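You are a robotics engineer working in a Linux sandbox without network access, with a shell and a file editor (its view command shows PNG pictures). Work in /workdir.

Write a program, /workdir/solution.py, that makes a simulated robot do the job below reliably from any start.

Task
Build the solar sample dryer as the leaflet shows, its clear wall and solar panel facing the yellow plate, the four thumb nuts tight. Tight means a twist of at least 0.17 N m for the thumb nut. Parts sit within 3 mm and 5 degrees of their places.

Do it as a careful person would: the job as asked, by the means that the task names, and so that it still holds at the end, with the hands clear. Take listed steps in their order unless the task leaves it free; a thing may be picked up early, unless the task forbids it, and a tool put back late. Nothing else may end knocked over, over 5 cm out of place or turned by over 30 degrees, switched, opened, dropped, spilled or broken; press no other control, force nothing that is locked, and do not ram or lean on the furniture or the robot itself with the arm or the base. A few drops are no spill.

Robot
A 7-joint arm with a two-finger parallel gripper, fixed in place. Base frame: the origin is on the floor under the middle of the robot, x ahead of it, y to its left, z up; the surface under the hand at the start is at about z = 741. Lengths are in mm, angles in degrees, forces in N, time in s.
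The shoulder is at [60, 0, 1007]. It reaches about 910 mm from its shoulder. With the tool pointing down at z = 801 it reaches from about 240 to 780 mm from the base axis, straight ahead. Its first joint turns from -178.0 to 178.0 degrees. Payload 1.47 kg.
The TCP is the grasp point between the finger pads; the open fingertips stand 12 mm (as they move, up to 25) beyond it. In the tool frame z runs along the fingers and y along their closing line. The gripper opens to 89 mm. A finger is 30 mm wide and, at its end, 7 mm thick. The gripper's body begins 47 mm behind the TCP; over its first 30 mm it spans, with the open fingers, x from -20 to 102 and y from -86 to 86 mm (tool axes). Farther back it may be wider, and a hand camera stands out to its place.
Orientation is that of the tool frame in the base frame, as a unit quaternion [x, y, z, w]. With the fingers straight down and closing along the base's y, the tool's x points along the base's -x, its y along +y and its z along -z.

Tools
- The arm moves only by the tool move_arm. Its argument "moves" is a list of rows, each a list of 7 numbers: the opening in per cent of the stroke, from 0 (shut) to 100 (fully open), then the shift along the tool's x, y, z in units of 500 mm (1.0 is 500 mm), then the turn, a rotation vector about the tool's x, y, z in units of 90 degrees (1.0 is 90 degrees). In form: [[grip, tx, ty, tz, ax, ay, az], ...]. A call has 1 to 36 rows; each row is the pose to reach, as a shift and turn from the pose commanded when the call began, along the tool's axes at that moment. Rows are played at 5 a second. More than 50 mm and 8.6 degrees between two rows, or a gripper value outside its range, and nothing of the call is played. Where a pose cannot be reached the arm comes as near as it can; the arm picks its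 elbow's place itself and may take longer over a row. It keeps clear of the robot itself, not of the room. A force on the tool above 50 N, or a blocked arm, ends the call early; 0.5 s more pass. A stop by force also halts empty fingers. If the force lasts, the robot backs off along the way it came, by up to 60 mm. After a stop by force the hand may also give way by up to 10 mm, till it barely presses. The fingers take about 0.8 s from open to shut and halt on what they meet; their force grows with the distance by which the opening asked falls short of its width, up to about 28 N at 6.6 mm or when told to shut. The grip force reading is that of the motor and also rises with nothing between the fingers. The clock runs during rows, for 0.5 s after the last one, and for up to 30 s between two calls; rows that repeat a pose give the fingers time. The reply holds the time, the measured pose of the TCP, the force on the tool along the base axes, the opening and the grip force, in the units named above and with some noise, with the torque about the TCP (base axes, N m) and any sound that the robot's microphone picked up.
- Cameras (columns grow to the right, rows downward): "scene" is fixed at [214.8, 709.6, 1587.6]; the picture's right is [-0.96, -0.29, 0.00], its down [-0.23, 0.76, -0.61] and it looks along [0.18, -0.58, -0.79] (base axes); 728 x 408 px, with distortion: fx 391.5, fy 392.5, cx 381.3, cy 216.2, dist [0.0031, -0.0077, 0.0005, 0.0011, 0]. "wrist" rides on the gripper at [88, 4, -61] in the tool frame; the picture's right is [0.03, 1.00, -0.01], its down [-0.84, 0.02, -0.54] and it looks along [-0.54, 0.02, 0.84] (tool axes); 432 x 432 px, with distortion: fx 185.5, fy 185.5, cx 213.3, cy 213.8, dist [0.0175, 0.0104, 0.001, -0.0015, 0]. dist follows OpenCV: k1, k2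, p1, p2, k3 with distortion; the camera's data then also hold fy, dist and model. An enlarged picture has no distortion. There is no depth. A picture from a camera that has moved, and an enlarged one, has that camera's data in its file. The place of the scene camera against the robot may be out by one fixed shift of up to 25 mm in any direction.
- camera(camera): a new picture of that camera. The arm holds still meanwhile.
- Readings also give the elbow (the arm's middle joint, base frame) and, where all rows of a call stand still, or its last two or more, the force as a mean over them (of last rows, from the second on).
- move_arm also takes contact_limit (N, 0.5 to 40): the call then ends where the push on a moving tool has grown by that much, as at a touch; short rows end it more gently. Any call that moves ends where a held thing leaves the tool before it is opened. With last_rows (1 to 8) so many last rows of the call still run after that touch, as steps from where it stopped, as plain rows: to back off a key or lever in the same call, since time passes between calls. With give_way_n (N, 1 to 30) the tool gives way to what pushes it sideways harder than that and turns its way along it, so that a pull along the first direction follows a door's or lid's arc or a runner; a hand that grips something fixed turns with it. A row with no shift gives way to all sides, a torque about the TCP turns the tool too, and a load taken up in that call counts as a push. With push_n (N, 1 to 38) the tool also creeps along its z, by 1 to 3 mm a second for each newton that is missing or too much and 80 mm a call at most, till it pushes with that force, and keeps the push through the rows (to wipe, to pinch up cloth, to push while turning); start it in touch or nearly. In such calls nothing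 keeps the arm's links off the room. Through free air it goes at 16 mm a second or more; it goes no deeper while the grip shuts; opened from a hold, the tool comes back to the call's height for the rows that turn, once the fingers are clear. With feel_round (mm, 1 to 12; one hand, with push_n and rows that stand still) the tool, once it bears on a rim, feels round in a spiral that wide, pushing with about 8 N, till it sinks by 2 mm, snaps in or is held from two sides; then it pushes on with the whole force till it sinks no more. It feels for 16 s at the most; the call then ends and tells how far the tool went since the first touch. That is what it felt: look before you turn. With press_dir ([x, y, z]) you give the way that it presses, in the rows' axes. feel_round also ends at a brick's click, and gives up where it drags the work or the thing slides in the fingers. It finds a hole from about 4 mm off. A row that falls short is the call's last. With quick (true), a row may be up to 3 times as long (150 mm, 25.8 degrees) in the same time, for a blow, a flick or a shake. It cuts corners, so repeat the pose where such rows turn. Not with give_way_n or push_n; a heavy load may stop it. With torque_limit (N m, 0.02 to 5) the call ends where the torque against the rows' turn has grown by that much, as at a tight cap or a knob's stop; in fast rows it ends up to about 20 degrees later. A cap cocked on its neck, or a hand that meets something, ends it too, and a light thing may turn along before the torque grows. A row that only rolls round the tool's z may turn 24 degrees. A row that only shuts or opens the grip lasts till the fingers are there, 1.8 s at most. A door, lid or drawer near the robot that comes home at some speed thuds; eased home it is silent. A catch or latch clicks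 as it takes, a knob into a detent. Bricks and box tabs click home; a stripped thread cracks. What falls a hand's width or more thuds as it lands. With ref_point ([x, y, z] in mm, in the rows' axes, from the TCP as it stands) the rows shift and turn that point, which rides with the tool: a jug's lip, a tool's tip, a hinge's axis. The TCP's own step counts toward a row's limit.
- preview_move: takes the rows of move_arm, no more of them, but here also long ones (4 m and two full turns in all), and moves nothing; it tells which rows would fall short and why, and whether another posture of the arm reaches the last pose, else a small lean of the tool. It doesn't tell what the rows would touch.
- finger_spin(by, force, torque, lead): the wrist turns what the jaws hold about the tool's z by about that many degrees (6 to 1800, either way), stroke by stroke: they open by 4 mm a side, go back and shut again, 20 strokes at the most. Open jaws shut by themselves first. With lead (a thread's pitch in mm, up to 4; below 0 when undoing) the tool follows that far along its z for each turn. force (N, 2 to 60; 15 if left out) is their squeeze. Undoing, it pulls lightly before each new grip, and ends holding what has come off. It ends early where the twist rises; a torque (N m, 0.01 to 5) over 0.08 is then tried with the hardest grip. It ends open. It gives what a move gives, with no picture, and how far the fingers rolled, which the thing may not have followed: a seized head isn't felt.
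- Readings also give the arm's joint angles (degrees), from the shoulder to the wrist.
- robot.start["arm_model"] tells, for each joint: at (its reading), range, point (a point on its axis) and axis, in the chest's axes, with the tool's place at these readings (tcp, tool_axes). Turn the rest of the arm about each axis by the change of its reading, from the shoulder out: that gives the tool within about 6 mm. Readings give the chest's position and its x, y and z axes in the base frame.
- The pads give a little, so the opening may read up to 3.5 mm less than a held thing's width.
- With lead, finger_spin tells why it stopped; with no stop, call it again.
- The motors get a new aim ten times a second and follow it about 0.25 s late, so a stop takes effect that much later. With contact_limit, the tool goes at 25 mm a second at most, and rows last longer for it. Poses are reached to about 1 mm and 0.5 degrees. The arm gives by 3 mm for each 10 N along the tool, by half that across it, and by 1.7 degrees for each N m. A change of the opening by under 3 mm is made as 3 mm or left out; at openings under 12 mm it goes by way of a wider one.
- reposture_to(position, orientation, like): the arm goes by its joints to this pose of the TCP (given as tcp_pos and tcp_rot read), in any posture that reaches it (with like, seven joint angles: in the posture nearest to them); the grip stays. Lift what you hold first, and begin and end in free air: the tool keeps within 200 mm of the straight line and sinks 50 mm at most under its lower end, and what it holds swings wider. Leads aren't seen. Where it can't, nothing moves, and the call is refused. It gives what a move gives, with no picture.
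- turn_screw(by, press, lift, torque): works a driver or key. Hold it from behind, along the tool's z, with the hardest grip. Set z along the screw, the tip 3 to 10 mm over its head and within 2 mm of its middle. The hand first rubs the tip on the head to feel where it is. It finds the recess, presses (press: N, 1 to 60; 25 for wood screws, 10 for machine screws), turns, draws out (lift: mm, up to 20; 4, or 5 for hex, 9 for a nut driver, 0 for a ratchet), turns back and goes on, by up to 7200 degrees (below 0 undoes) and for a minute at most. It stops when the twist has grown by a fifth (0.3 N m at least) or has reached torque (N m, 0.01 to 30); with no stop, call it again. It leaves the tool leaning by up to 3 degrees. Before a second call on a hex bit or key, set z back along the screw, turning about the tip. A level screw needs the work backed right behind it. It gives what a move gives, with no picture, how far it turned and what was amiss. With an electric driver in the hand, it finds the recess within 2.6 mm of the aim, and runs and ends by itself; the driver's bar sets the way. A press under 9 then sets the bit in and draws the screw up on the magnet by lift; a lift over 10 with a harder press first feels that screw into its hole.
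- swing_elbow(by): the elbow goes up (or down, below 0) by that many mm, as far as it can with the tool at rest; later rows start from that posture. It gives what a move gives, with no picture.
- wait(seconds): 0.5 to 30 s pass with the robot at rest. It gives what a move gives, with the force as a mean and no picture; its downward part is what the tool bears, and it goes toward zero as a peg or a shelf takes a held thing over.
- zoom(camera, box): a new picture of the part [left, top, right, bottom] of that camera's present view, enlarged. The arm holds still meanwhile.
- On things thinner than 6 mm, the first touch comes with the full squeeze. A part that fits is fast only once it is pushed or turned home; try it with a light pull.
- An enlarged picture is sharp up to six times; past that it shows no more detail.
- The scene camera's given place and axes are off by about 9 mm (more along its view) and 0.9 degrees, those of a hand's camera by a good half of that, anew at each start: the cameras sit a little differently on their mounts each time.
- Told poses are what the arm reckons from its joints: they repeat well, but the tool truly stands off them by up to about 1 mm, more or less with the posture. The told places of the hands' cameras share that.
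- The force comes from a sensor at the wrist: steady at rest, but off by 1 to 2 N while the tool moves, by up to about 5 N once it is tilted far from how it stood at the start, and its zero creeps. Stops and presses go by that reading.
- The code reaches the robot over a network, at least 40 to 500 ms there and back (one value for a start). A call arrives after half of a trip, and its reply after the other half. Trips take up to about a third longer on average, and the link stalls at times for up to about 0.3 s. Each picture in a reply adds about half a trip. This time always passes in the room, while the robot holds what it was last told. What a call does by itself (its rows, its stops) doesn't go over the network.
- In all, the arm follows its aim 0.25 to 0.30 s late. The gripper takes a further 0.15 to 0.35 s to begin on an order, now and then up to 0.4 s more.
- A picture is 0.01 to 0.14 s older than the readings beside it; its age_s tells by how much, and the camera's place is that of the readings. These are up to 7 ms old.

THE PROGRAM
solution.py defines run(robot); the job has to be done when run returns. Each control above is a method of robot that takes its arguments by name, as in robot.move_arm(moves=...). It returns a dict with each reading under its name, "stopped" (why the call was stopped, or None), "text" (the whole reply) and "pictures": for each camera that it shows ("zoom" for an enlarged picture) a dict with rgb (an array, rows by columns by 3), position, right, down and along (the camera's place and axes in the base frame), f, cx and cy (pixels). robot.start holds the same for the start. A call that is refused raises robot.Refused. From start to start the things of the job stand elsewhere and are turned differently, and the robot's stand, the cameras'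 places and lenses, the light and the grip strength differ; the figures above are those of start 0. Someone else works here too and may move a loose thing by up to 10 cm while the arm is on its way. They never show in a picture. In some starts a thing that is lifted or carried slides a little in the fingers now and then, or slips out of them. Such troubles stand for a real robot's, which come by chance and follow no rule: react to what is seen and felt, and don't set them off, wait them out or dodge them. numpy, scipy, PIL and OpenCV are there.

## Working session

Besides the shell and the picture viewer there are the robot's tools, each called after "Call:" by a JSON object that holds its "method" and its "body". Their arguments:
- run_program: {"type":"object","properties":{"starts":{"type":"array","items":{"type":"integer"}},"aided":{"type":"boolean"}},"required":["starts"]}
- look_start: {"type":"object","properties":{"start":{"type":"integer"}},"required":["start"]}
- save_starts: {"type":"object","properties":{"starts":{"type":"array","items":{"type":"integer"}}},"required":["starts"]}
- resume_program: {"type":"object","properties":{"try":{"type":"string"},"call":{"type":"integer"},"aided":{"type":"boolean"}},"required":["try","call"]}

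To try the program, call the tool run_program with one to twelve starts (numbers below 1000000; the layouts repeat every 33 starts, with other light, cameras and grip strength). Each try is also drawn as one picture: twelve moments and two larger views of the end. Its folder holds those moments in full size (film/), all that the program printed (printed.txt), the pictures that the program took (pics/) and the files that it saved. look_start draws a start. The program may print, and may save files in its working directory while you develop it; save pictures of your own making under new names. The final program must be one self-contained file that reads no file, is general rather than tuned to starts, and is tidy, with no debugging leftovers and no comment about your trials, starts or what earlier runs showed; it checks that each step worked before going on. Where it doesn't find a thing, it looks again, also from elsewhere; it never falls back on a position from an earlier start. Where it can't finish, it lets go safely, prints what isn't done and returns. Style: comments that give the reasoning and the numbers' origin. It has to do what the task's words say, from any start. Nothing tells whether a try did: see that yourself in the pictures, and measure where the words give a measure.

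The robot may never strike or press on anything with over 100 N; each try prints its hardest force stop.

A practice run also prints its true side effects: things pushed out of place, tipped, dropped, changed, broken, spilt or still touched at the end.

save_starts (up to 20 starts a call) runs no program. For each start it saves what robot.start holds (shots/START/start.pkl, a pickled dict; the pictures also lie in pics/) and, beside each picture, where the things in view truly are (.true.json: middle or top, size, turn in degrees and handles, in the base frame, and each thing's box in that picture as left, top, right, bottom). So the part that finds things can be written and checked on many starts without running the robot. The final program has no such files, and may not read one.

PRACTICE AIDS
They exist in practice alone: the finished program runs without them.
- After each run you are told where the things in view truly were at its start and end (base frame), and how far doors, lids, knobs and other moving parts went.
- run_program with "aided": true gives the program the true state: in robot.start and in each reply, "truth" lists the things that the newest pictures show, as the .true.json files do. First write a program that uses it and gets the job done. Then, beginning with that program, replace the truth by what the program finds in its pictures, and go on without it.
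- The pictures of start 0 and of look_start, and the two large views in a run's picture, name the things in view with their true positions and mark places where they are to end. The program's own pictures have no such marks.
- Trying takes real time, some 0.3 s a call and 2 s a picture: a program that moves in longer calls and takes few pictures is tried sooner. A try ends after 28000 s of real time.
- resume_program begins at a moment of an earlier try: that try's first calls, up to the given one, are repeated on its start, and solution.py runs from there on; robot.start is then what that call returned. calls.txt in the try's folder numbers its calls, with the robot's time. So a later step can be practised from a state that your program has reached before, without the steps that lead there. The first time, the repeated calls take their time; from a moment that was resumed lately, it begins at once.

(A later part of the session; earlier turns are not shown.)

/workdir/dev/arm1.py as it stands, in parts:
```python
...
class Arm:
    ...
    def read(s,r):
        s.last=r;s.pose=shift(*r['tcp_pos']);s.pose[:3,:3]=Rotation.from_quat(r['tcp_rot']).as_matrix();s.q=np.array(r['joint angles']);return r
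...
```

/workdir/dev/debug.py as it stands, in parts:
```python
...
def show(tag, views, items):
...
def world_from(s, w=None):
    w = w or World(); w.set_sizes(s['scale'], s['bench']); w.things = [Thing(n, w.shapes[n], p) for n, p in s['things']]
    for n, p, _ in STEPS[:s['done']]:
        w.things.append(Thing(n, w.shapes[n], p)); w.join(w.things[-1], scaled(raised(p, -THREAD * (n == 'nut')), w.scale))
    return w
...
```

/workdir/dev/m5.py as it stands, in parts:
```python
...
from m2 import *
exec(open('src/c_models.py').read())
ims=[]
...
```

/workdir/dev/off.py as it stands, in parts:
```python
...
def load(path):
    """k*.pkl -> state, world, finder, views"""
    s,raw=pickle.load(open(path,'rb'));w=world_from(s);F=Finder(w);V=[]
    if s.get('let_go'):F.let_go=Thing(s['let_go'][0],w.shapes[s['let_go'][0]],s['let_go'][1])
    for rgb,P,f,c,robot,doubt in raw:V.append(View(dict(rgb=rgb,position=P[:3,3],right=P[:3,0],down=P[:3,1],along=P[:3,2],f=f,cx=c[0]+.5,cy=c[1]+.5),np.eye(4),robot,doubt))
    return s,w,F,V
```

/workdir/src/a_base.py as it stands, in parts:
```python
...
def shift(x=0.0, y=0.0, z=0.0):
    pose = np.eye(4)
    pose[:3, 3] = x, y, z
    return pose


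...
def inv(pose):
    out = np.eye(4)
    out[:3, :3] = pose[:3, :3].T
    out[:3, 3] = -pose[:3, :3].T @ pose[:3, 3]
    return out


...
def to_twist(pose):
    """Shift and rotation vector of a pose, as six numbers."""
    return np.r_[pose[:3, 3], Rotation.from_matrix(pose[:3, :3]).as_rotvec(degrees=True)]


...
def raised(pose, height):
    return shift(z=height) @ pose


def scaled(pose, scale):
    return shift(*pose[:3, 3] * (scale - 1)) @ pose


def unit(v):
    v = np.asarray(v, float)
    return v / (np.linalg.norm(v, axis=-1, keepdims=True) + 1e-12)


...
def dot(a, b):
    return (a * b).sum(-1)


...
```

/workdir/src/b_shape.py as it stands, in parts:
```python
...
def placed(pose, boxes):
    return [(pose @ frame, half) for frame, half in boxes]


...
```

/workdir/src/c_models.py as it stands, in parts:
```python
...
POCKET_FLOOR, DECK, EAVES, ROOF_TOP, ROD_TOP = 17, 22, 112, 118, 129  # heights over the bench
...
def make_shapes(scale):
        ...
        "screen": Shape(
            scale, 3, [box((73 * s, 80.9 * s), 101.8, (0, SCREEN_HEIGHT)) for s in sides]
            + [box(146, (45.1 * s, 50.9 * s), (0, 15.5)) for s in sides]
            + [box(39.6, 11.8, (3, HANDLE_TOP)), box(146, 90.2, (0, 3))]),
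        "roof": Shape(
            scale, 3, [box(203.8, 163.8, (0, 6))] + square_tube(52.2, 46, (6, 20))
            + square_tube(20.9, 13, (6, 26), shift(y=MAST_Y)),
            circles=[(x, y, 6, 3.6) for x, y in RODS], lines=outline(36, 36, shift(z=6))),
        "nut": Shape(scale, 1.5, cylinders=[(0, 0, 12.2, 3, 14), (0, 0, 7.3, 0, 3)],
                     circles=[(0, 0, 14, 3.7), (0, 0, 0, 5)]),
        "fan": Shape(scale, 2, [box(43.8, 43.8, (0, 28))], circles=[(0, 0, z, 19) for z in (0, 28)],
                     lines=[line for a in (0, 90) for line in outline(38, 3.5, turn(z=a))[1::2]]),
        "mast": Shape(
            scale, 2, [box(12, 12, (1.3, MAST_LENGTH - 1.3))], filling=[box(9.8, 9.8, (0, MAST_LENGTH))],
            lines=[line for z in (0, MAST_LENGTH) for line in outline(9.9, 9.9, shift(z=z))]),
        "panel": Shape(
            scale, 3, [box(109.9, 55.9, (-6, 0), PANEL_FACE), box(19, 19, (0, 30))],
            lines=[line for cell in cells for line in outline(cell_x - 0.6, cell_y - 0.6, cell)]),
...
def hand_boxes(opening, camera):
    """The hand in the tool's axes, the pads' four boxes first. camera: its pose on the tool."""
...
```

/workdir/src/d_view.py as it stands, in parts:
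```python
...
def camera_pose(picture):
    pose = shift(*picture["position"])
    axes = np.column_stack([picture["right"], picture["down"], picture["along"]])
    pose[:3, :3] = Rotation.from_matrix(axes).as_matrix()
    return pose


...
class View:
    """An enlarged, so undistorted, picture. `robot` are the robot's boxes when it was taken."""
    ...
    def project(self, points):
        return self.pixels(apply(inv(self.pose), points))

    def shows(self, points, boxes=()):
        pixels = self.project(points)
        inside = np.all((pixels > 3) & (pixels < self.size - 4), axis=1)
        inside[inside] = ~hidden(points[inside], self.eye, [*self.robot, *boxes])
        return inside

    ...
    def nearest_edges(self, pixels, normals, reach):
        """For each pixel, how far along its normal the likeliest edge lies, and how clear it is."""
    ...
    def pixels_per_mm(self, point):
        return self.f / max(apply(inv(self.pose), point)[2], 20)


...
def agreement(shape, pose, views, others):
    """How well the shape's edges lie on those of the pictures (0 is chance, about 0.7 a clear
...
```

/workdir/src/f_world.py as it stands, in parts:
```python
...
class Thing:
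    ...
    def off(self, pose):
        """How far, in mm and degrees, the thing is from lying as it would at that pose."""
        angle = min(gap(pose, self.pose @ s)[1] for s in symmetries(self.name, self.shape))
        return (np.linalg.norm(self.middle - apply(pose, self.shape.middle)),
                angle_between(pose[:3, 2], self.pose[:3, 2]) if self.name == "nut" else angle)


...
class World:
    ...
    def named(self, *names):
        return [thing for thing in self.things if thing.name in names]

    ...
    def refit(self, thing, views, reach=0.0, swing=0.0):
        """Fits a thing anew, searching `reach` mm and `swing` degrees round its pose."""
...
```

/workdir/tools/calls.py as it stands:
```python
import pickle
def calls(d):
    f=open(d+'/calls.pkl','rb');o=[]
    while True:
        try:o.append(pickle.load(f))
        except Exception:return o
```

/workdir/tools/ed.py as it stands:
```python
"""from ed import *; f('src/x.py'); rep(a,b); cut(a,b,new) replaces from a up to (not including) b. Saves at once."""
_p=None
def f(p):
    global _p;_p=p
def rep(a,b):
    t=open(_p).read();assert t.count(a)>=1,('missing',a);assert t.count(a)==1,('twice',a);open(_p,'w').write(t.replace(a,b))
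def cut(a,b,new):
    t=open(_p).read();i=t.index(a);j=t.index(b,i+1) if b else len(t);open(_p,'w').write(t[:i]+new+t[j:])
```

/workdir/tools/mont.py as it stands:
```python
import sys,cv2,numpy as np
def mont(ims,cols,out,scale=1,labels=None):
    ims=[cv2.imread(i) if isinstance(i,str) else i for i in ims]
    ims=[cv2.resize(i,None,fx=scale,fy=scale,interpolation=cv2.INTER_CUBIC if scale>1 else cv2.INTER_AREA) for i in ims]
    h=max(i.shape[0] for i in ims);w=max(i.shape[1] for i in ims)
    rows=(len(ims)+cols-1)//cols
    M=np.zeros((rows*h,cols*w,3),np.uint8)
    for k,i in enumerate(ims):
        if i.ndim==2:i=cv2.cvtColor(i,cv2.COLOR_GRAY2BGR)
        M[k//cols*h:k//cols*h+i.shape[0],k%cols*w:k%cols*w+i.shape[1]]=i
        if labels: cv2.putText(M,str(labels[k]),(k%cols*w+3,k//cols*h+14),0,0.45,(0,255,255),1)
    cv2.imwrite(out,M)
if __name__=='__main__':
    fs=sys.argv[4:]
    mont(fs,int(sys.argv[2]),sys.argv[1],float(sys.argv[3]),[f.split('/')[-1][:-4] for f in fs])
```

View /workdir/v/m1.png

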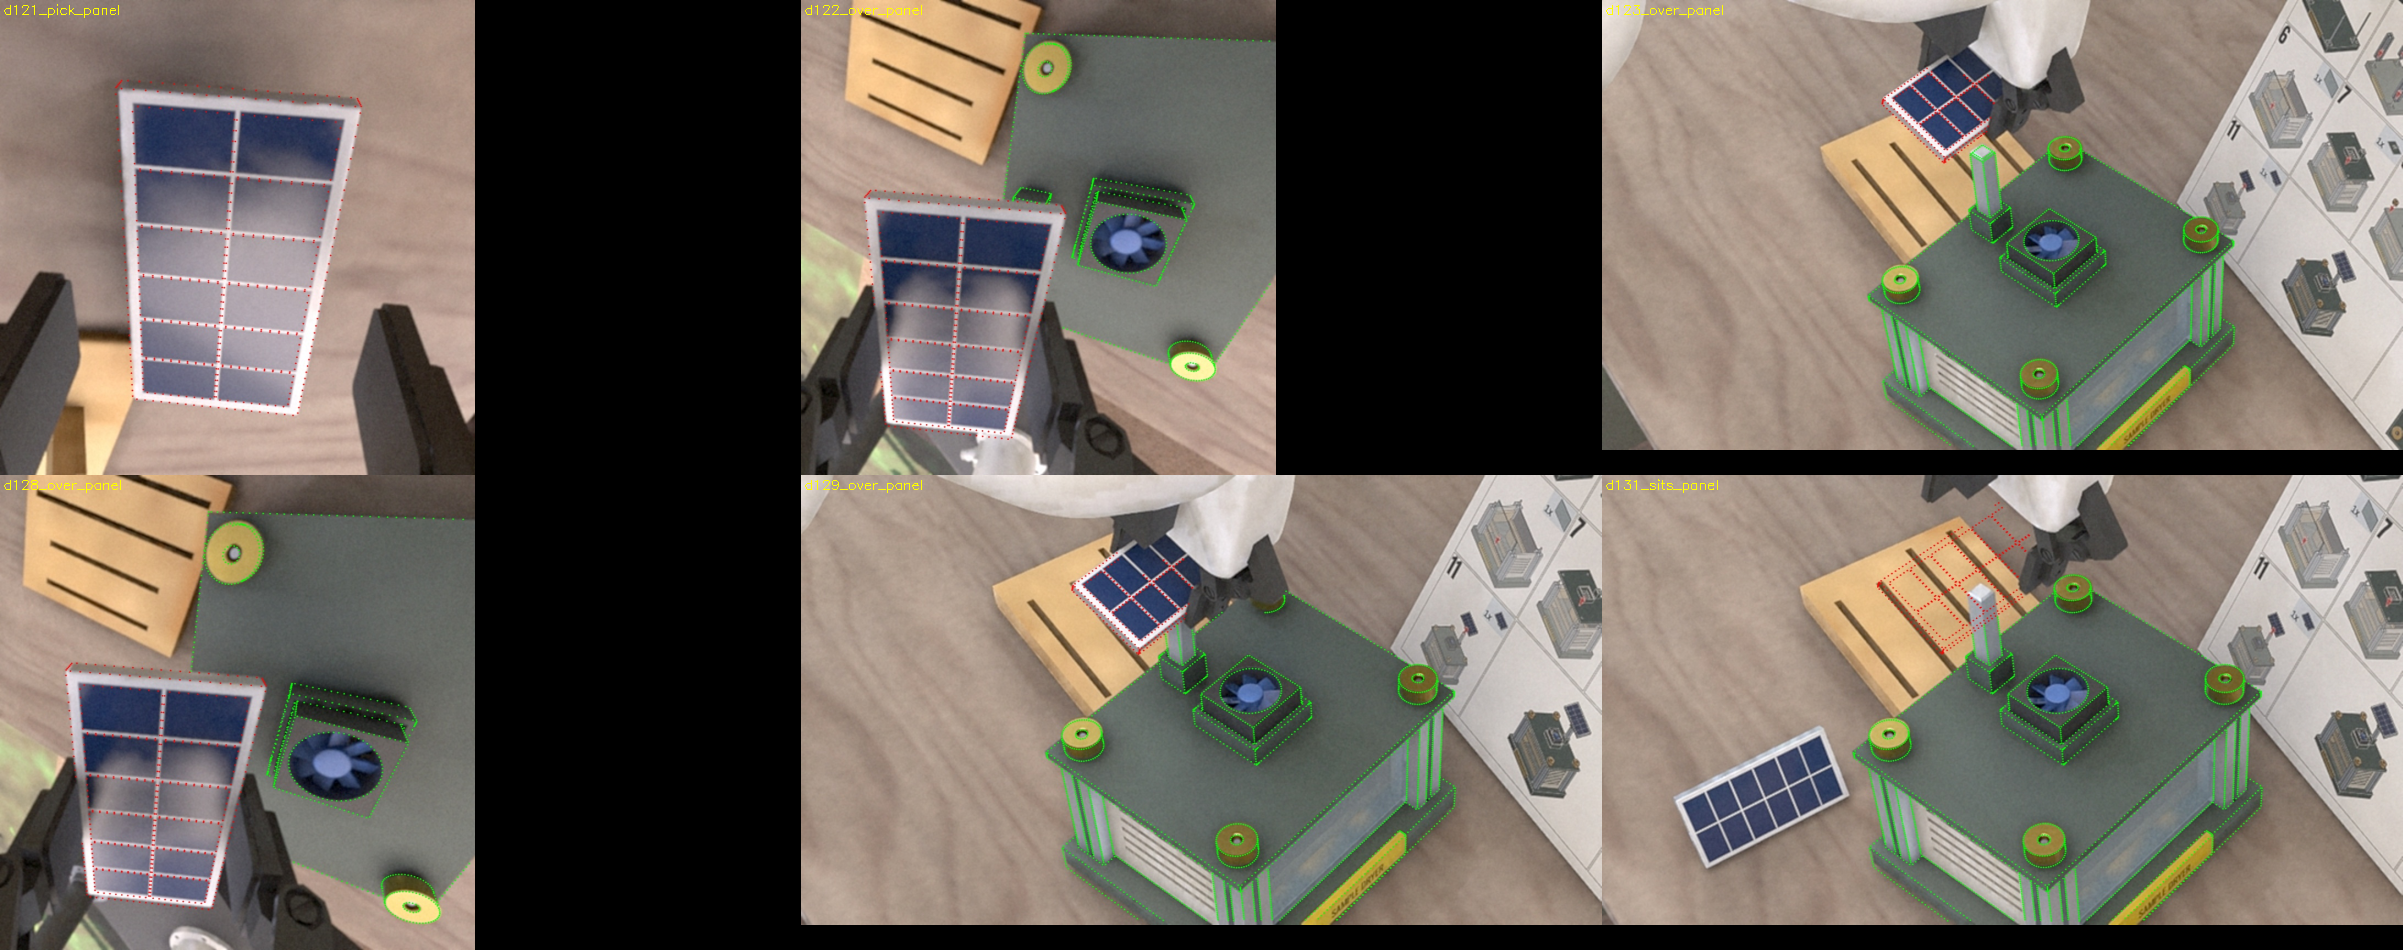

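View /workdir/v/m2.png

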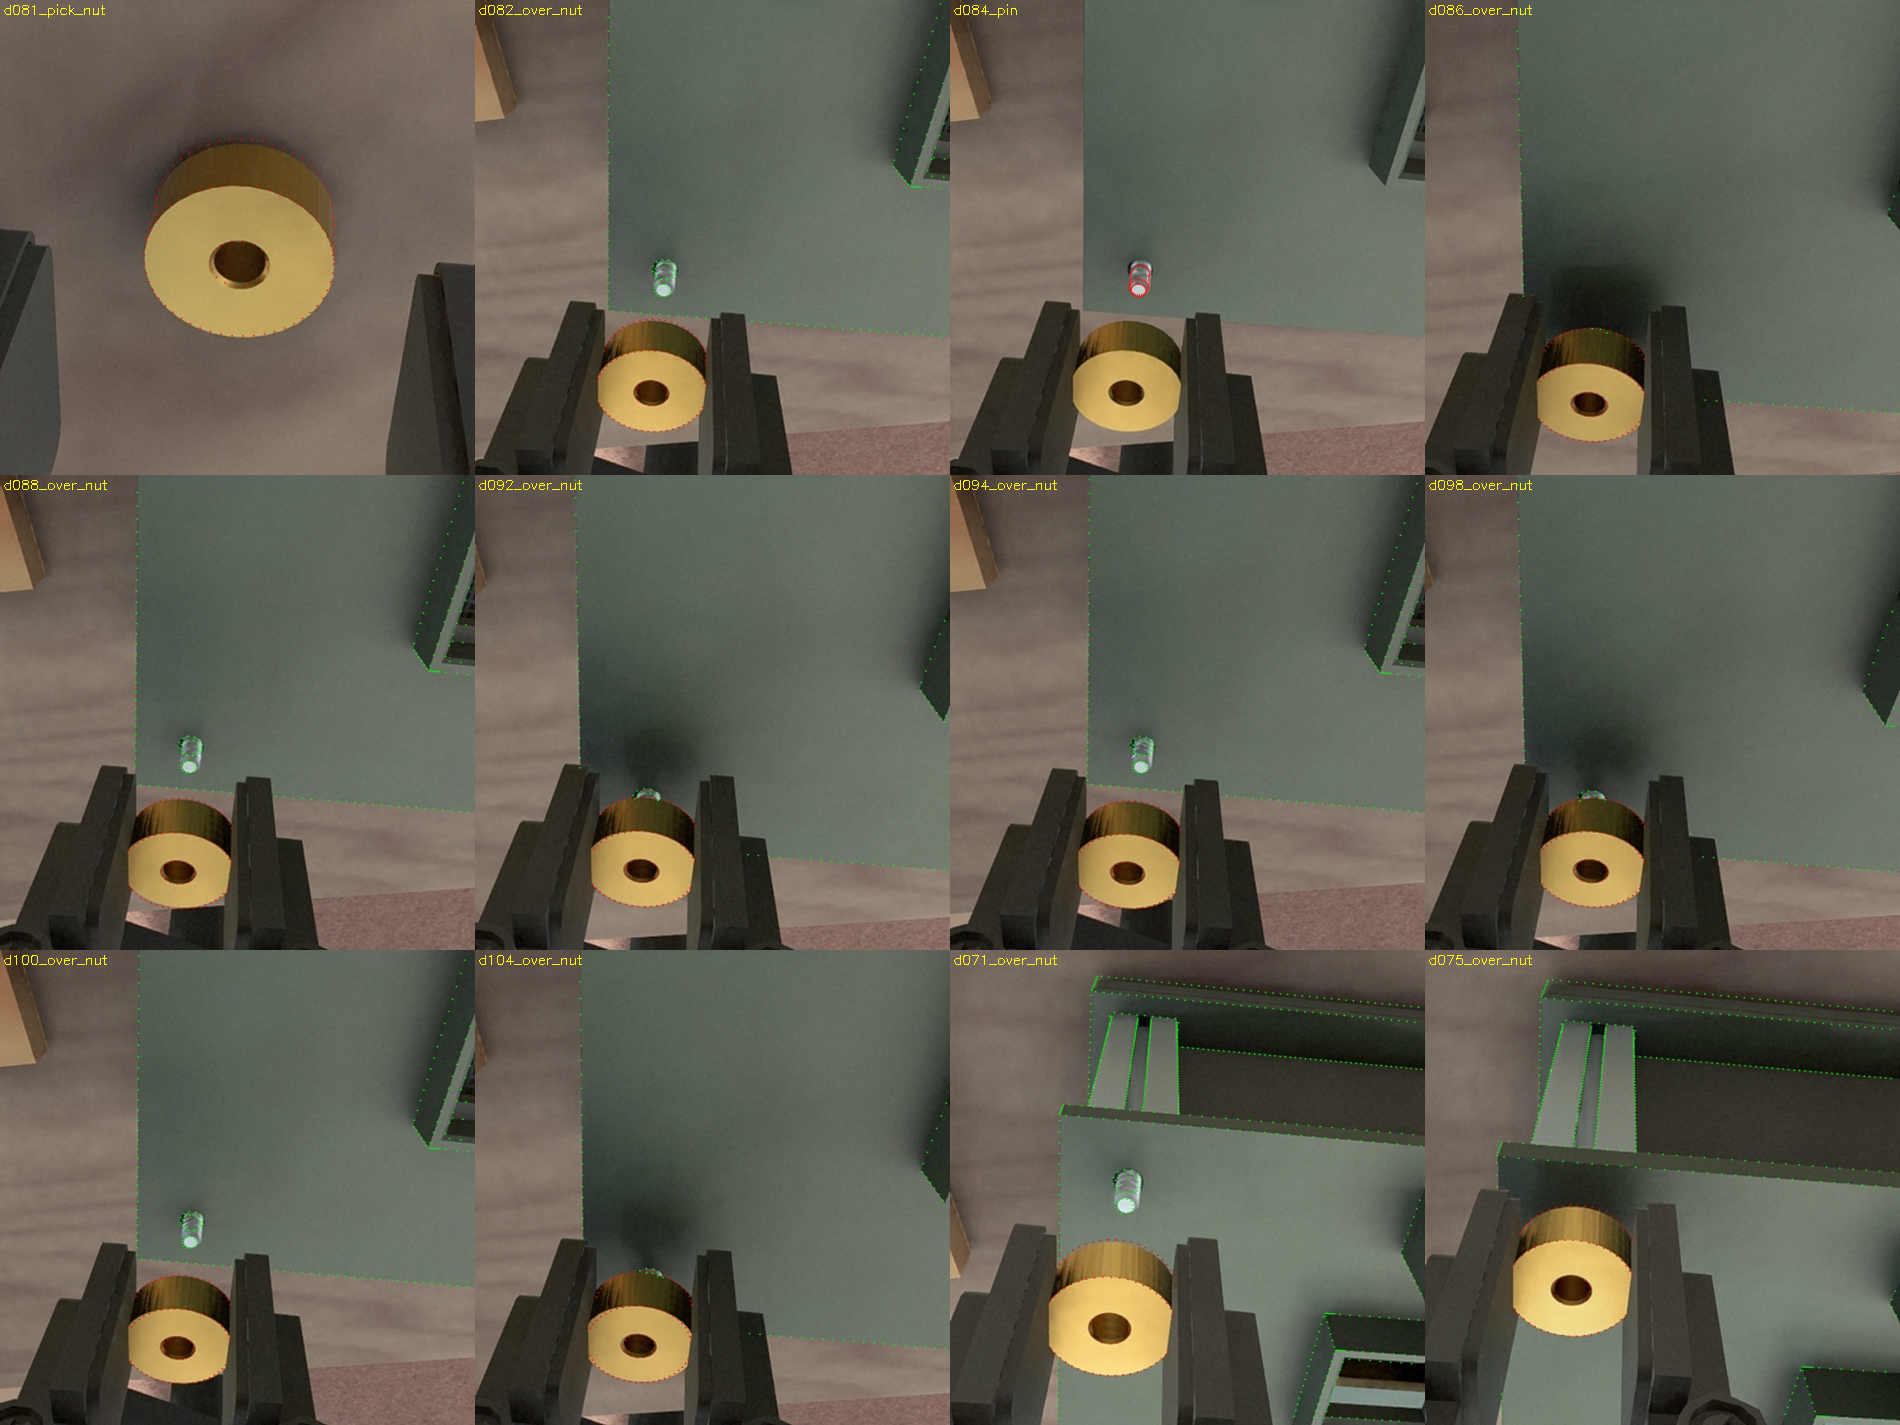

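```bash
cd /workdir && cat dev/off.py; ls runs/025_start48/pics | head -8; ls runs/025_start48/pics | wc -l; cat runs/025_start48/pics/$(ls runs/025_start48/pics | grep json | tail -1); echo; head -c 600 runs/025_start48/calls.txt; echo; python - <<'E'
import glob,re,numpy as np
for d in sorted(glob.glob('runs/02[45]_start*')+glob.glob('runs/018_start*')):
    step=None;first=False
    for l in open(d+'/printed.txt'):
        w=l.split()
        if len(w)<2: continue
        if w[1]=='look': step=l.split('look ')[1].split('[')[0]
        if w[1]=='width': first=True
        if w[1]=='hold' and first:
            first=False
            v=np.array(re.findall(r'-?\d+\.?\d*',l.split('hold')[1]),float)
            if np.hypot(v[0],v[2])>1.3 or abs(v[4])>2.5: print(d[5:],w[0],step,v[[0,2,4,6,7]])
E
```

```text
import glob,sys,pickle,time
sys.path.insert(0,'tools')
from mont import mont
from calls import calls
exec(compile(''.join(open(f).read() for f in sorted(glob.glob('src/*.py'))+['dev/debug.py']),'all','exec'))
NAMES={'grooved post':'post','drying screen':'screen','dryer roof':'roof','dryer fan':'fan','square mast':'mast','solar panel':'panel','thumb nut':'nut','dryer base':'base'}
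def load(path):
    """k*.pkl -> state, world, finder, views"""
    s,raw=pickle.load(open(path,'rb'));w=world_from(s);F=Finder(w);V=[]
    if s.get('let_go'):F.let_go=Thing(s['let_go'][0],w.shapes[s['let_go'][0]],s['let_go'][1])
    for rgb,P,f,c,robot,doubt in raw:V.append(View(dict(rgb=rgb,position=P[:3,3],right=P[:3,0],down=P[:3,1],along=P[:3,2],f=f,cx=c[0]+.5,cy=c[1]+.5),np.eye(4),robot,doubt))
    return s,w,F,V
000_scene.json
000_scene.png
000_wrist.json
000_wrist.png
004_zoom.json
004_zoom.png
007_zoom.json
007_zoom.png
406
{"position": [754.1, -569.6, 1616.1], "right": [0.9549, 0.2969, 0.0], "down": [0.2212, -0.7114, -0.6671], "along": [-0.1981, 0.637, -0.7449], "f": 1585.7, "cx": 223.9, "cy": 341.3, "age_s": 0.081}
1 3.6 s reposture_to
2 7.7 s move_arm
3 7.9 s zoom
4 9.7 s reposture_to
5 12.2 s move_arm
6 12.4 s zoom
7 15.0 s move_arm
8 15.2 s zoom
9 17.8 s move_arm
10 18.1 s zoom
11 20.0 s reposture_to
12 22.4 s move_arm
13 22.7 s zoom
14 25.3 s move_arm
15 25.6 s zoom
16 34.2 s move_arm
17 34.5 s zoom
18 38.6 s move_arm
19 38.9 s zoom
20 42.2 s move_arm
21 42.5 s zoom
22 47.9 s move_arm
23 49.0 s move_arm
24 49.2 s zoom
25 51.9 s move_arm
26 52.1 s zoom
27 56.3 s move_arm
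28 56.6 s zoom
29 59.9 s move_arm
30 60.1 s zoom
31 65.0 s move_arm
32 65.3 s zoom
33 71.0 s move_arm
34 72.0 s move_arm
35 72.3 s z
018_start10 381.2 louvred wall  [1.   5.5  0.   0.53 0.74]
018_start10 423.5 louvred wall  [ 0.2   4.2  -0.1   0.51  0.58]
018_start10 460.8 screen  [ 1.1   5.4  -0.2   0.17  0.47]
018_start10 500.2 screen  [ 0.3   5.4  -0.    0.32  0.58]
018_start11 529.6 clear wall  [-12.    -1.    -0.8    0.32   0.64]
018_start4 257.2 post  [-0.4   2.8   0.2   0.49  0.62]
018_start4 296.8 post  [-0.3   3.2   0.4   0.31  0.7 ]
018_start4 337.1 post  [-0.    1.8   0.1   0.7   0.69]
018_start8 458.3 louvred wall  [-0.2   4.2  -0.3   0.44  0.7 ]
018_start8 645.0 clear wall  [-0.8   8.2   0.9   0.37  0.61]
024_start1 442.4 louvred wall  [0.2  4.1  0.1  0.3  0.76]
024_start1 745.0 nut  [-1.7   1.4  -1.    0.85  0.95]
024_start12 1766.3 panel  [-1.3   0.3   1.8   0.56  0.56]
024_start14 577.0 screen  [ 0.    5.7  -0.2   0.28  0.62]
024_start14 742.3 clear wall  [ 0.3  -1.6  -0.2   0.65  0.61]
024_start14 1039.0 nut  [1.4  2.8  0.1  0.05 0.77]
024_start15 426.4 black wall  [-11.7    0.9   -1.2    0.25   0.59]
024_start15 612.8 screen  [-0.4   4.2   0.1   0.61  0.65]
024_start15 1646.4 mast  [-0.4   1.6   0.2   0.73  0.76]
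024_start15 1710.3 panel  [-15.4   17.8    1.7    0.5    0.58]
024_start15 2051.4 panel  [-0.6  -1.2  -1.9   0.52  0.55]
024_start15 2115.0 panel  [-0.9   1.5  -1.5   0.51  0.53]
024_start2 393.0 black wall  [-2.3  14.7  -0.6   0.4   0.64]
024_start2 566.1 screen  [-6.2  11.6   0.1   0.32  0.66]
024_start2 616.2 clear wall  [-1.5   5.8   0.3   0.55  0.67]
024_start2 1261.3 nut  [-1.9   4.4  -1.4   0.58  0.91]
024_start3 437.3 louvred wall  [-0.    3.2  -0.1   0.43  0.76]
024_start3 1736.0 fan  [0.   5.2  0.4  0.28 0.74]
024_start3 1819.4 panel  [0.3  0.5  3.1  0.6  0.62]
024_start6 608.0 clear wall  [ 1.6  -0.8   0.4   0.65  0.65]
024_start6 966.1 nut  [-2.7   1.9  -1.2   0.64  0.67]
024_start6 1207.3 nut  [-2.2   1.7  -1.5   0.74  0.86]
024_start6 1441.5 nut  [-1.4   1.2  -1.5   0.73  0.8 ]
024_start7 243.8 post  [-0.2   2.2   0.5   0.66  0.66]
024_start7 532.8 screen  [-0.4   2.1   0.1   0.62  0.62]
024_start7 1574.4 nut  [-1.4   1.5  -1.7   0.85  0.97]
024_start7 1997.1 panel  [-0.2   0.4   3.    0.49  0.55]
024_start8 259.3 post  [0.1  1.8  0.   0.67 0.67]
024_start8 459.2 louvred wall  [ 0.1   6.8  -0.3   0.4   0.73]
024_start8 2104.6 panel  [-1.4  -0.2  -0.2   0.5   0.54]
024_start9 354.2 black wall  [-0.8  -1.1   0.6   0.61  0.66]
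025_start1 513.6 black wall  [-1.3   2.3  -0.9   0.62  0.67]
025_start1 772.6 nut  [-1.4   1.4  -1.2   0.88  0.95]
025_start1 1394.4 nut  [-1.1   1.2  -1.3   0.9   0.95]
025_start1 1755.5 fan  [-0.6   3.7   2.    0.32  0.77]
025_start1 2043.5 panel  [-0.2   4.5   2.2   0.14  0.54]
025_start16 403.1 black wall  [ 0.7  -2.3   1.    0.58  0.62]
025_start17 315.3 black wall  [-0.6  -1.8   0.1   0.5   0.59]
025_start17 492.2 clear wall  [ 0.9  -2.6  -0.2   0.53  0.59]
025_start17 1609.0 panel  [ 0.8  -3.    0.2   0.44  0.56]
025_start41 501.5 louvred wall  [ 4.1   7.2  -0.    0.2   0.39]
025_start41 726.1 clear wall  [-0.1   7.4  -0.1   0.3   0.43]
025_start41 1984.6 panel  [1.7  0.6  0.5  0.52 0.52]
025_start43 873.5 nut  [-0.8   1.1  -0.8   0.67  0.71]
025_start48 212.0 nut  [-1.4   1.4  -1.1   0.64  0.68]
025_start48 1055.2 nut  [-1.4   1.4  -1.2   0.83  0.96]
025_start48 1374.6 nut  [-1.4   1.5  -1.5   0.87  0.98]
025_start48 1737.9 panel  [ 0.6   1.9  -0.6   0.51  0.67]
025_start5 584.9 clear wall  [ 1.   -1.8   1.1   0.42  0.62]
```

```bash
cd /workdir && cat >> dev/off.py <<'E'
import json
def view_of(d,call,s,camera='wrist',width=None):
    """The View of a run's zoom call, with the calibration of state s."""
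    p=json.load(open(f'{d}/pics/{call:03d}_zoom.json'));p['rgb']=cv2.imread(f'{d}/pics/{call:03d}_zoom.png')[...,::-1].copy()
    camera='wrist' if p['rgb'].shape[0]==p['rgb'].shape[1] else 'scene';robot=[]
    if width is not None and camera=='wrist': robot=placed(camera_pose(p)@inv(s['mount']),hand_boxes(width,s['mount']@s['corr']['wrist']))
    v=View(p,s['corr'][camera],robot,0.15 if camera=='wrist' else 0.7);v.camera=camera;v.tool=camera_pose(p)@inv(s['mount']);return v
def zooms(d):
    return [(int(l.split()[0]),float(l.split()[1])) for l in open(d+'/calls.txt') if 'zoom' in l]
E
cat > dev/x_nut.py <<'E'
exec(open('dev/off.py').read())
out=[]
for d in sorted(glob.glob('runs/025_start*')):
    C=pickle.load(open(d+'/checkpoints.pkl','rb'));Z=zooms(d)
    T=[float(l.split()[0]) for l in open(d+'/printed.txt') if ' look nut' in l]
    res=[]
    for t0,t1 in zip(T[::2],T[1::2]):
        s=[c for c in C if c['time']<t0][-1];k=s['scale']
        V=[view_of(d,[n for n,t in Z if t>t_][0],s,width=39) for t_ in (t0,t1)]
        w=world_from(s);nut=min(w.named('nut'),key=lambda n:np.linalg.norm(V[1].project(n.middle)-216))
        w.refit(nut,V,10,8)
        if nut.pose[2,2]<.99 or nut.pose[2,3]>w.bench+5: continue
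        # x, y, r top, z top, z bottom, r hole, r bottom
        p=np.array([*nut.pose[:2,3],12.2,14,3.5,3.7])
        a=np.radians(np.arange(0,360,3.))
        def pts(p,i):
            r,z=[(p[2],p[3]),(p[2],p[4]),(p[5],p[3])][i]
            return np.c_[p[0]+k*r*np.cos(a),p[1]+k*r*np.sin(a),w.bench+k*z+0*a]
        for reach in (1.2,.7,.5):
            obs=[]
            for v in V:
                for i in range(3):
                    P=pts(p,i);ok=v.shows(P)
                    if i==1: ok&=dot(unit((P-[*p[:2],0])*[1,1,0]),unit(v.eye-P))>.12
                    if ok.sum()<3: continue
                    px=v.project(P);n=unit(np.roll(px,1,0)-np.roll(px,-1,0))[:,::-1]*[1,-1]
                    o,c=v.nearest_edges(px[ok],n[ok],max(1.5,reach*v.pixels_per_mm(P[0])))
                    obs.append((v,i,ok,px[ok]+o[:,None]*n[ok],n[ok],c))
            p=least_squares(lambda p:np.concatenate([c*dot(v.project(pts(p,i))[ok]-q,n) for v,i,ok,q,n,c in obs]),p,loss='soft_l1',f_scale=.5).x
        res.append([*p[2:],p[3]-p[4]])
    print(d[5:],round(k,3),np.median(res,0),np.std(res,0));out+=res
print(np.median(out,0))
E
python dev/x_nut.py; grep -h -A12 '"thumb nut"' shots/0/pics/000_scene.true.json | head -5 | cut -c1-50; python - <<'E'
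import json
for n in (0,1,2):
    t=json.load(open(f'/workdir/shots/{n}/pics/000_scene.true.json'));t=t if isinstance(t,list) else t.get('things',t)
    print([ (u['name'],u.get('size')) for u in t if u['name'] in('thumb nut','dryer base')])
E
```

```text
{"time_s": 0.0, "things": [{"name": "dryer base", 
[('dryer base', [203.0, 164.0, 125.0]), ('thumb nut', [24.0, 24.0, 14.0])]
[('dryer base', [198.0, 160.0, 122.0]), ('thumb nut', [23.0, 23.0, 13.0])]
[('dryer base', [210.0, 170.0, 129.0]), ('thumb nut', [24.0, 24.0, 14.0])]Traceback (most recent call last):
  File "/workdir/dev/x_nut.py", line 9, in <module>
    V=[view_of(d,[n for n,t in Z if t>t_][0],s,width=39) for t_ in (t0,t1)]
       ~~~~~~~^^^^^^^^^^^^^^^^^^^^^^^^^^^^^^^^^^^^^^^^^^
  File "<string>", line 16, in view_of
FileNotFoundError: [Errno 2] No such file or directory: 'runs/025_start1/pics/452_zoom.json'
```

```bash
cd /workdir && ls runs/025_start1/pics | grep json | tr '\n' ' ' | sed 's/_zoom.json//g' | cut -c500-1000; echo; sed -i "s|        V=\[view_of(d,\[n for n,t in Z if t>t_\]\[0\],s,width=39) for t_ in (t0,t1)\]|        try: V=[view_of(d,[n for n,t in Z if t>t_][0],s,width=39) for t_ in (t0,t1)]\n        except FileNotFoundError: continue|; s|runs/025_start\*|runs/02[45]_start*|; s|    print(d\[5:\]|    if res: print(len(res),d[5:]|; s|^    C=pickle|    if not glob.glob(d+'/checkpoints.pkl'): continue\n    C=pickle|" dev/x_nut.py && python dev/x_nut.py
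```

```text
63 370 371 380 381 384 386 392 393 402 403 406 408 414 415 425 426 428 430 436 437 447 448 451 453 460 461 471 472 474 476 484 485 495 496 498 500 506 507 513 514 522 523 534 535 539 541 547 548 552 553 560 561 572 573 575 577 585 586 590 591 598 599 610 611 613 615 621 622 628 629 636 637 648 649 672 674 680 681 690 691 693 695 703 705 707 709 711 712 715 717 724 725 734 735 739 741 749 751 753 755 757 758 760 762 771 773 775 777 779 780 782 784 792 793 803 805 807 809 811 812 815 817 826 827 83
Traceback (most recent call last):
  File "/workdir/dev/x_nut.py", line 31, in <module>
    p=least_squares(lambda p:np.concatenate([c*dot(v.project(pts(p,i))[ok]-q,n) for v,i,ok,q,n,c in obs]),p,loss='soft_l1',f_scale=.5).x
      ~~~~~~~~~~~~~^^^^^^^^^^^^^^^^^^^^^^^^^^^^^^^^^^^^^^^^^^^^^^^^^^^^^^^^^^^^^^^^^^^^^^^^^^^^^^^^^^^^^^^^^^^^^^^^^^^^^^^^^^^^^^^^^^^
  File "/workdir/dev/x_nut.py", line 31, in <lambda>
    p=least_squares(lambda p:np.concatenate([c*dot(v.project(pts(p,i))[ok]-q,n) for v,i,ok,q,n,c in obs]),p,loss='soft_l1',f_scale=.5).x
                             ~~~~~~~~~~~~~~^^^^^^^^^^^^^^^^^^^^^^^^^^^^^^^^^^^^^^^^^^^^^^^^^^^^^^^^^^^^^^
ValueError: need at least one array to concatenate
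```

```bash
cd /workdir && PYTHONPATH=tools python - <<'E'
from ed import *
f('dev/off.py'); rep("""    return [(int(l.split()[0]),float(l.split()[1])) for l in open(d+'/calls.txt') if 'zoom' in l]""","""    N=sorted(int(p.split('/')[-1].split('_')[0]) for p in glob.glob(d+'/pics/*_zoom.json'))
    return list(zip(N,[float(l.split()[1]) for l in open(d+'/calls.txt') if 'zoom' in l]))""")
E
python dev/x_nut.py 2>&1 | tail -30
```

```text
4 024_start3 0.933 [12.29 13.    2.91  3.93 10.09] [0.05 0.75 0.8  0.02 0.04]
6 024_start6 0.976 [12.31 13.52  3.39  3.88 10.1 ] [0.05 0.35 0.23 0.07 0.23]
Traceback (most recent call last):
  File "/workdir/dev/x_nut.py", line 31, in <module>
    p=least_squares(lambda p:np.concatenate([c*dot(v.project(pts(p,i))[ok]-q,n) for v,i,ok,q,n,c in obs]),p,loss='soft_l1',f_scale=.5).x
      ~~~~~~~~~~~~~^^^^^^^^^^^^^^^^^^^^^^^^^^^^^^^^^^^^^^^^^^^^^^^^^^^^^^^^^^^^^^^^^^^^^^^^^^^^^^^^^^^^^^^^^^^^^^^^^^^^^^^^^^^^^^^^^^^
  File "/workdir/dev/x_nut.py", line 31, in <lambda>
    p=least_squares(lambda p:np.concatenate([c*dot(v.project(pts(p,i))[ok]-q,n) for v,i,ok,q,n,c in obs]),p,loss='soft_l1',f_scale=.5).x
                             ~~~~~~~~~~~~~~^^^^^^^^^^^^^^^^^^^^^^^^^^^^^^^^^^^^^^^^^^^^^^^^^^^^^^^^^^^^^^
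ValueError: need at least one array to concatenate
```

```bash
cd /workdir && sed -i 's/if t>t_\]/if t>=t_]/; s/        if nut.pose\[2,2\]<.99/        if w.agreement(nut,V).match<.5 or nut.pose[2,2]<.99/' dev/x_nut.py && python dev/x_nut.py 2>&1 | tail -24 | cut -c1-150
```

```text
4 024_start1 0.942 [12.21 13.91  3.84  3.95 10.07] [0.04 0.44 0.46 0.01 0.04]
4 024_start12 0.94 [12.21 14.69  4.64  3.91 10.04] [0.03 0.28 0.29 0.01 0.02]
4 024_start14 0.93 [12.24 14.07  4.02  3.92 10.06] [0.04 0.41 0.47 0.01 0.06]
4 024_start15 0.97 [12.21 14.    3.96  3.93 10.03] [0.03 0.32 0.35 0.02 0.04]
4 024_start2 1.001 [12.22 14.36  4.34  3.87 10.  ] [0.04 0.57 0.61 0.05 0.05]
4 024_start3 0.933 [12.29 13.    2.91  3.93 10.09] [0.05 0.75 0.8  0.02 0.04]
5 024_start6 0.976 [12.31 13.46  3.38  3.88 10.08] [0.04 0.23 0.25 0.04 0.05]
4 024_start7 0.947 [12.2  14.48  4.4   3.93 10.06] [0.05 0.49 0.55 0.03 0.07]
4 024_start8 0.996 [12.21 14.51  4.46  3.92 10.05] [0.05 0.5  0.55 0.02 0.05]
5 024_start9 0.956 [12.21 14.05  4.03  3.92 10.02] [0.04 0.32 0.38 0.02 0.06]
5 025_start1 0.942 [12.24 13.7   3.53  3.96 10.12] [0.05 0.37 0.41 0.03 0.05]
4 025_start13 0.976 [12.22 14.16  4.1   3.92 10.06] [0.02 0.28 0.3  0.01 0.03]
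6 025_start16 0.941 [12.22 14.45  4.46  3.91 10.  ] [0.03 0.35 0.34 0.02 0.02]
5 025_start17 0.987 [12.25 13.4   3.39  3.87  9.97] [0.04 0.33 0.38 0.02 0.07]
4 025_start18 0.978 [12.18 14.65  4.62  3.93 10.03] [0.01 0.16 0.19 0.01 0.03]
4 025_start19 0.948 [12.26 14.28  4.29  3.88 10.01] [0.03 0.53 0.57 0.01 0.05]
5 025_start41 0.993 [12.27 13.92  3.84  3.89 10.  ] [0.13 1.44 1.52 0.04 0.11]
4 025_start43 0.927 [12.22 13.37  3.29  3.96 10.08] [0.02 0.49 0.53 0.01 0.05]
5 025_start48 0.968 [12.26 13.57  3.53  3.94 10.04] [0.06 0.79 0.86 0.03 0.07]
4 025_start5 0.925 [12.28 14.24  4.25  3.87  9.99] [0.05 0.48 0.5  0.01 0.07]
[12.23 14.08  4.05  3.92 10.04]
```

```bash
cd /workdir && PYTHONPATH=tools python - <<'E'
from ed import *
f('src/c_models.py'); rep("""cylinders=[(0, 0, 12.2, 3, 14), (0, 0, 7.3, 0, 3)],
                     circles=[(0, 0, 14, 3.7)""","""cylinders=[(0, 0, 12.23, 4, 14), (0, 0, 7.3, 0, 4)],
                     circles=[(0, 0, 14, 3.9)""")
E
R=runs/025_start1; R5=runs/025_start5; python tools/mont.py v/m1.png 4 0.6 $(ls $R/*sits_black*) $(ls $R5/*sits_louv* | tail -4)
```

```text
(no output)
```

View /workdir/v/m1.png

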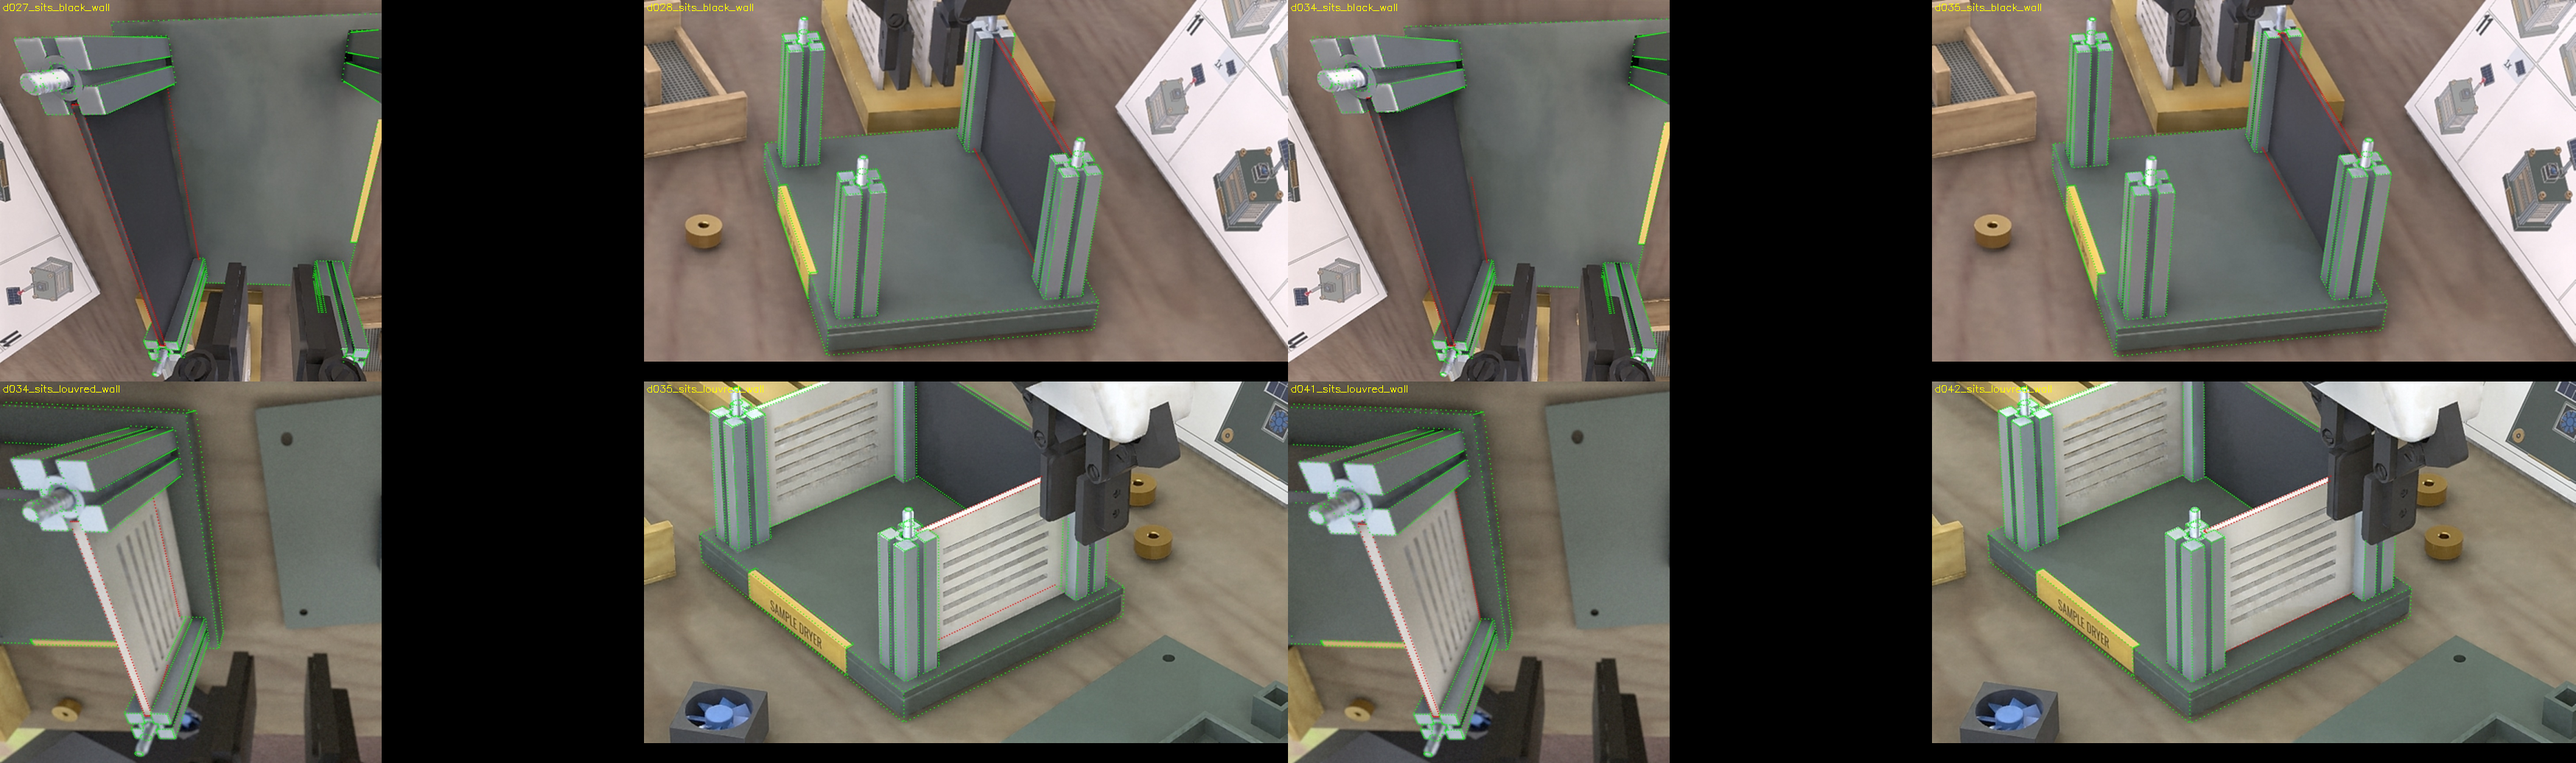

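```bash
cd /workdir; grep -n "12.23" src/c_models.py; cat > dev/x_host.py <<'E'
exec(open('dev/off.py').read())
def case(d,t,width):
    C=pickle.load(open(d+'/checkpoints.pkl','rb'));Z=zooms(d);s=[c for c in C if c['time']<t-1][-1]
    N=[n for n,t_ in Z if t_>=t][:2];return s,world_from(s),[view_of(d,n,s,width=width) for n in N]
import os;os.makedirs('v/h',exist_ok=True)
for d,t,width in (('runs/025_start43',631.8,48),('runs/025_start17',564.9,24),('runs/025_start17',570.9,24)):
    s,w,V=case(d,t,width);b=w.dryer;P=b.pose
    if width==48:
        r=w.named('roof')[0];r.pose=raised(P@scaled(shift(z=EAVES),w.scale),17*w.scale+25)
    for reach in (0,4):
        b.pose=P;a=w.refit(b,V,reach,2);print(d,t,reach,to_twist(inv(P)@b.pose),np.array(a),[round(w.agreement(b,[v]).match,2) for v in V])
    b.pose=P;w.refit(b,V);os.chdir('v/h');show('x',V,[b]+w.named('roof'));os.chdir('../..')
E
rm -rf v/h; python dev/x_host.py && python tools/mont.py v/m1.png 4 0.45 v/h/d00[1-4]*
```

```text
47:        "nut": Shape(scale, 1.5, cylinders=[(0, 0, 12.23, 4, 14), (0, 0, 7.3, 0, 4)],
runs/025_start43 631.8 0 [ 2.56  1.87  0.32  0.05 -0.03  0.02] [  0.41   0.72   0.29 299.52] [np.float64(0.0), np.float64(0.41)]
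runs/025_start43 631.8 4 [ 2.68  2.01  0.33  0.05 -0.03  0.02] [  0.39   0.72   0.28 275.54] [np.float64(0.0), np.float64(0.39)]
runs/025_start17 564.9 0 [-0.09 -0.65 -0.4  -0.02  0.08  0.07] [  0.33   0.92   0.25 112.24] [np.float64(0.52), np.float64(0.19)]
runs/025_start17 564.9 4 [-0.15 -0.57 -0.43 -0.03  0.09  0.06] [  0.35   0.92   0.26 120.58] [np.float64(0.53), np.float64(0.21)]
runs/025_start17 570.9 0 [-0.17 -0.87 -0.39  0.01  0.07  0.16] [ 0.28  0.81  0.21 34.53] [np.float64(0.46), np.float64(0.14)]
runs/025_start17 570.9 4 [-0.19 -0.86 -0.4   0.    0.07  0.15] [ 0.28  0.81  0.21 34.43] [np.float64(0.46), np.float64(0.14)]
```

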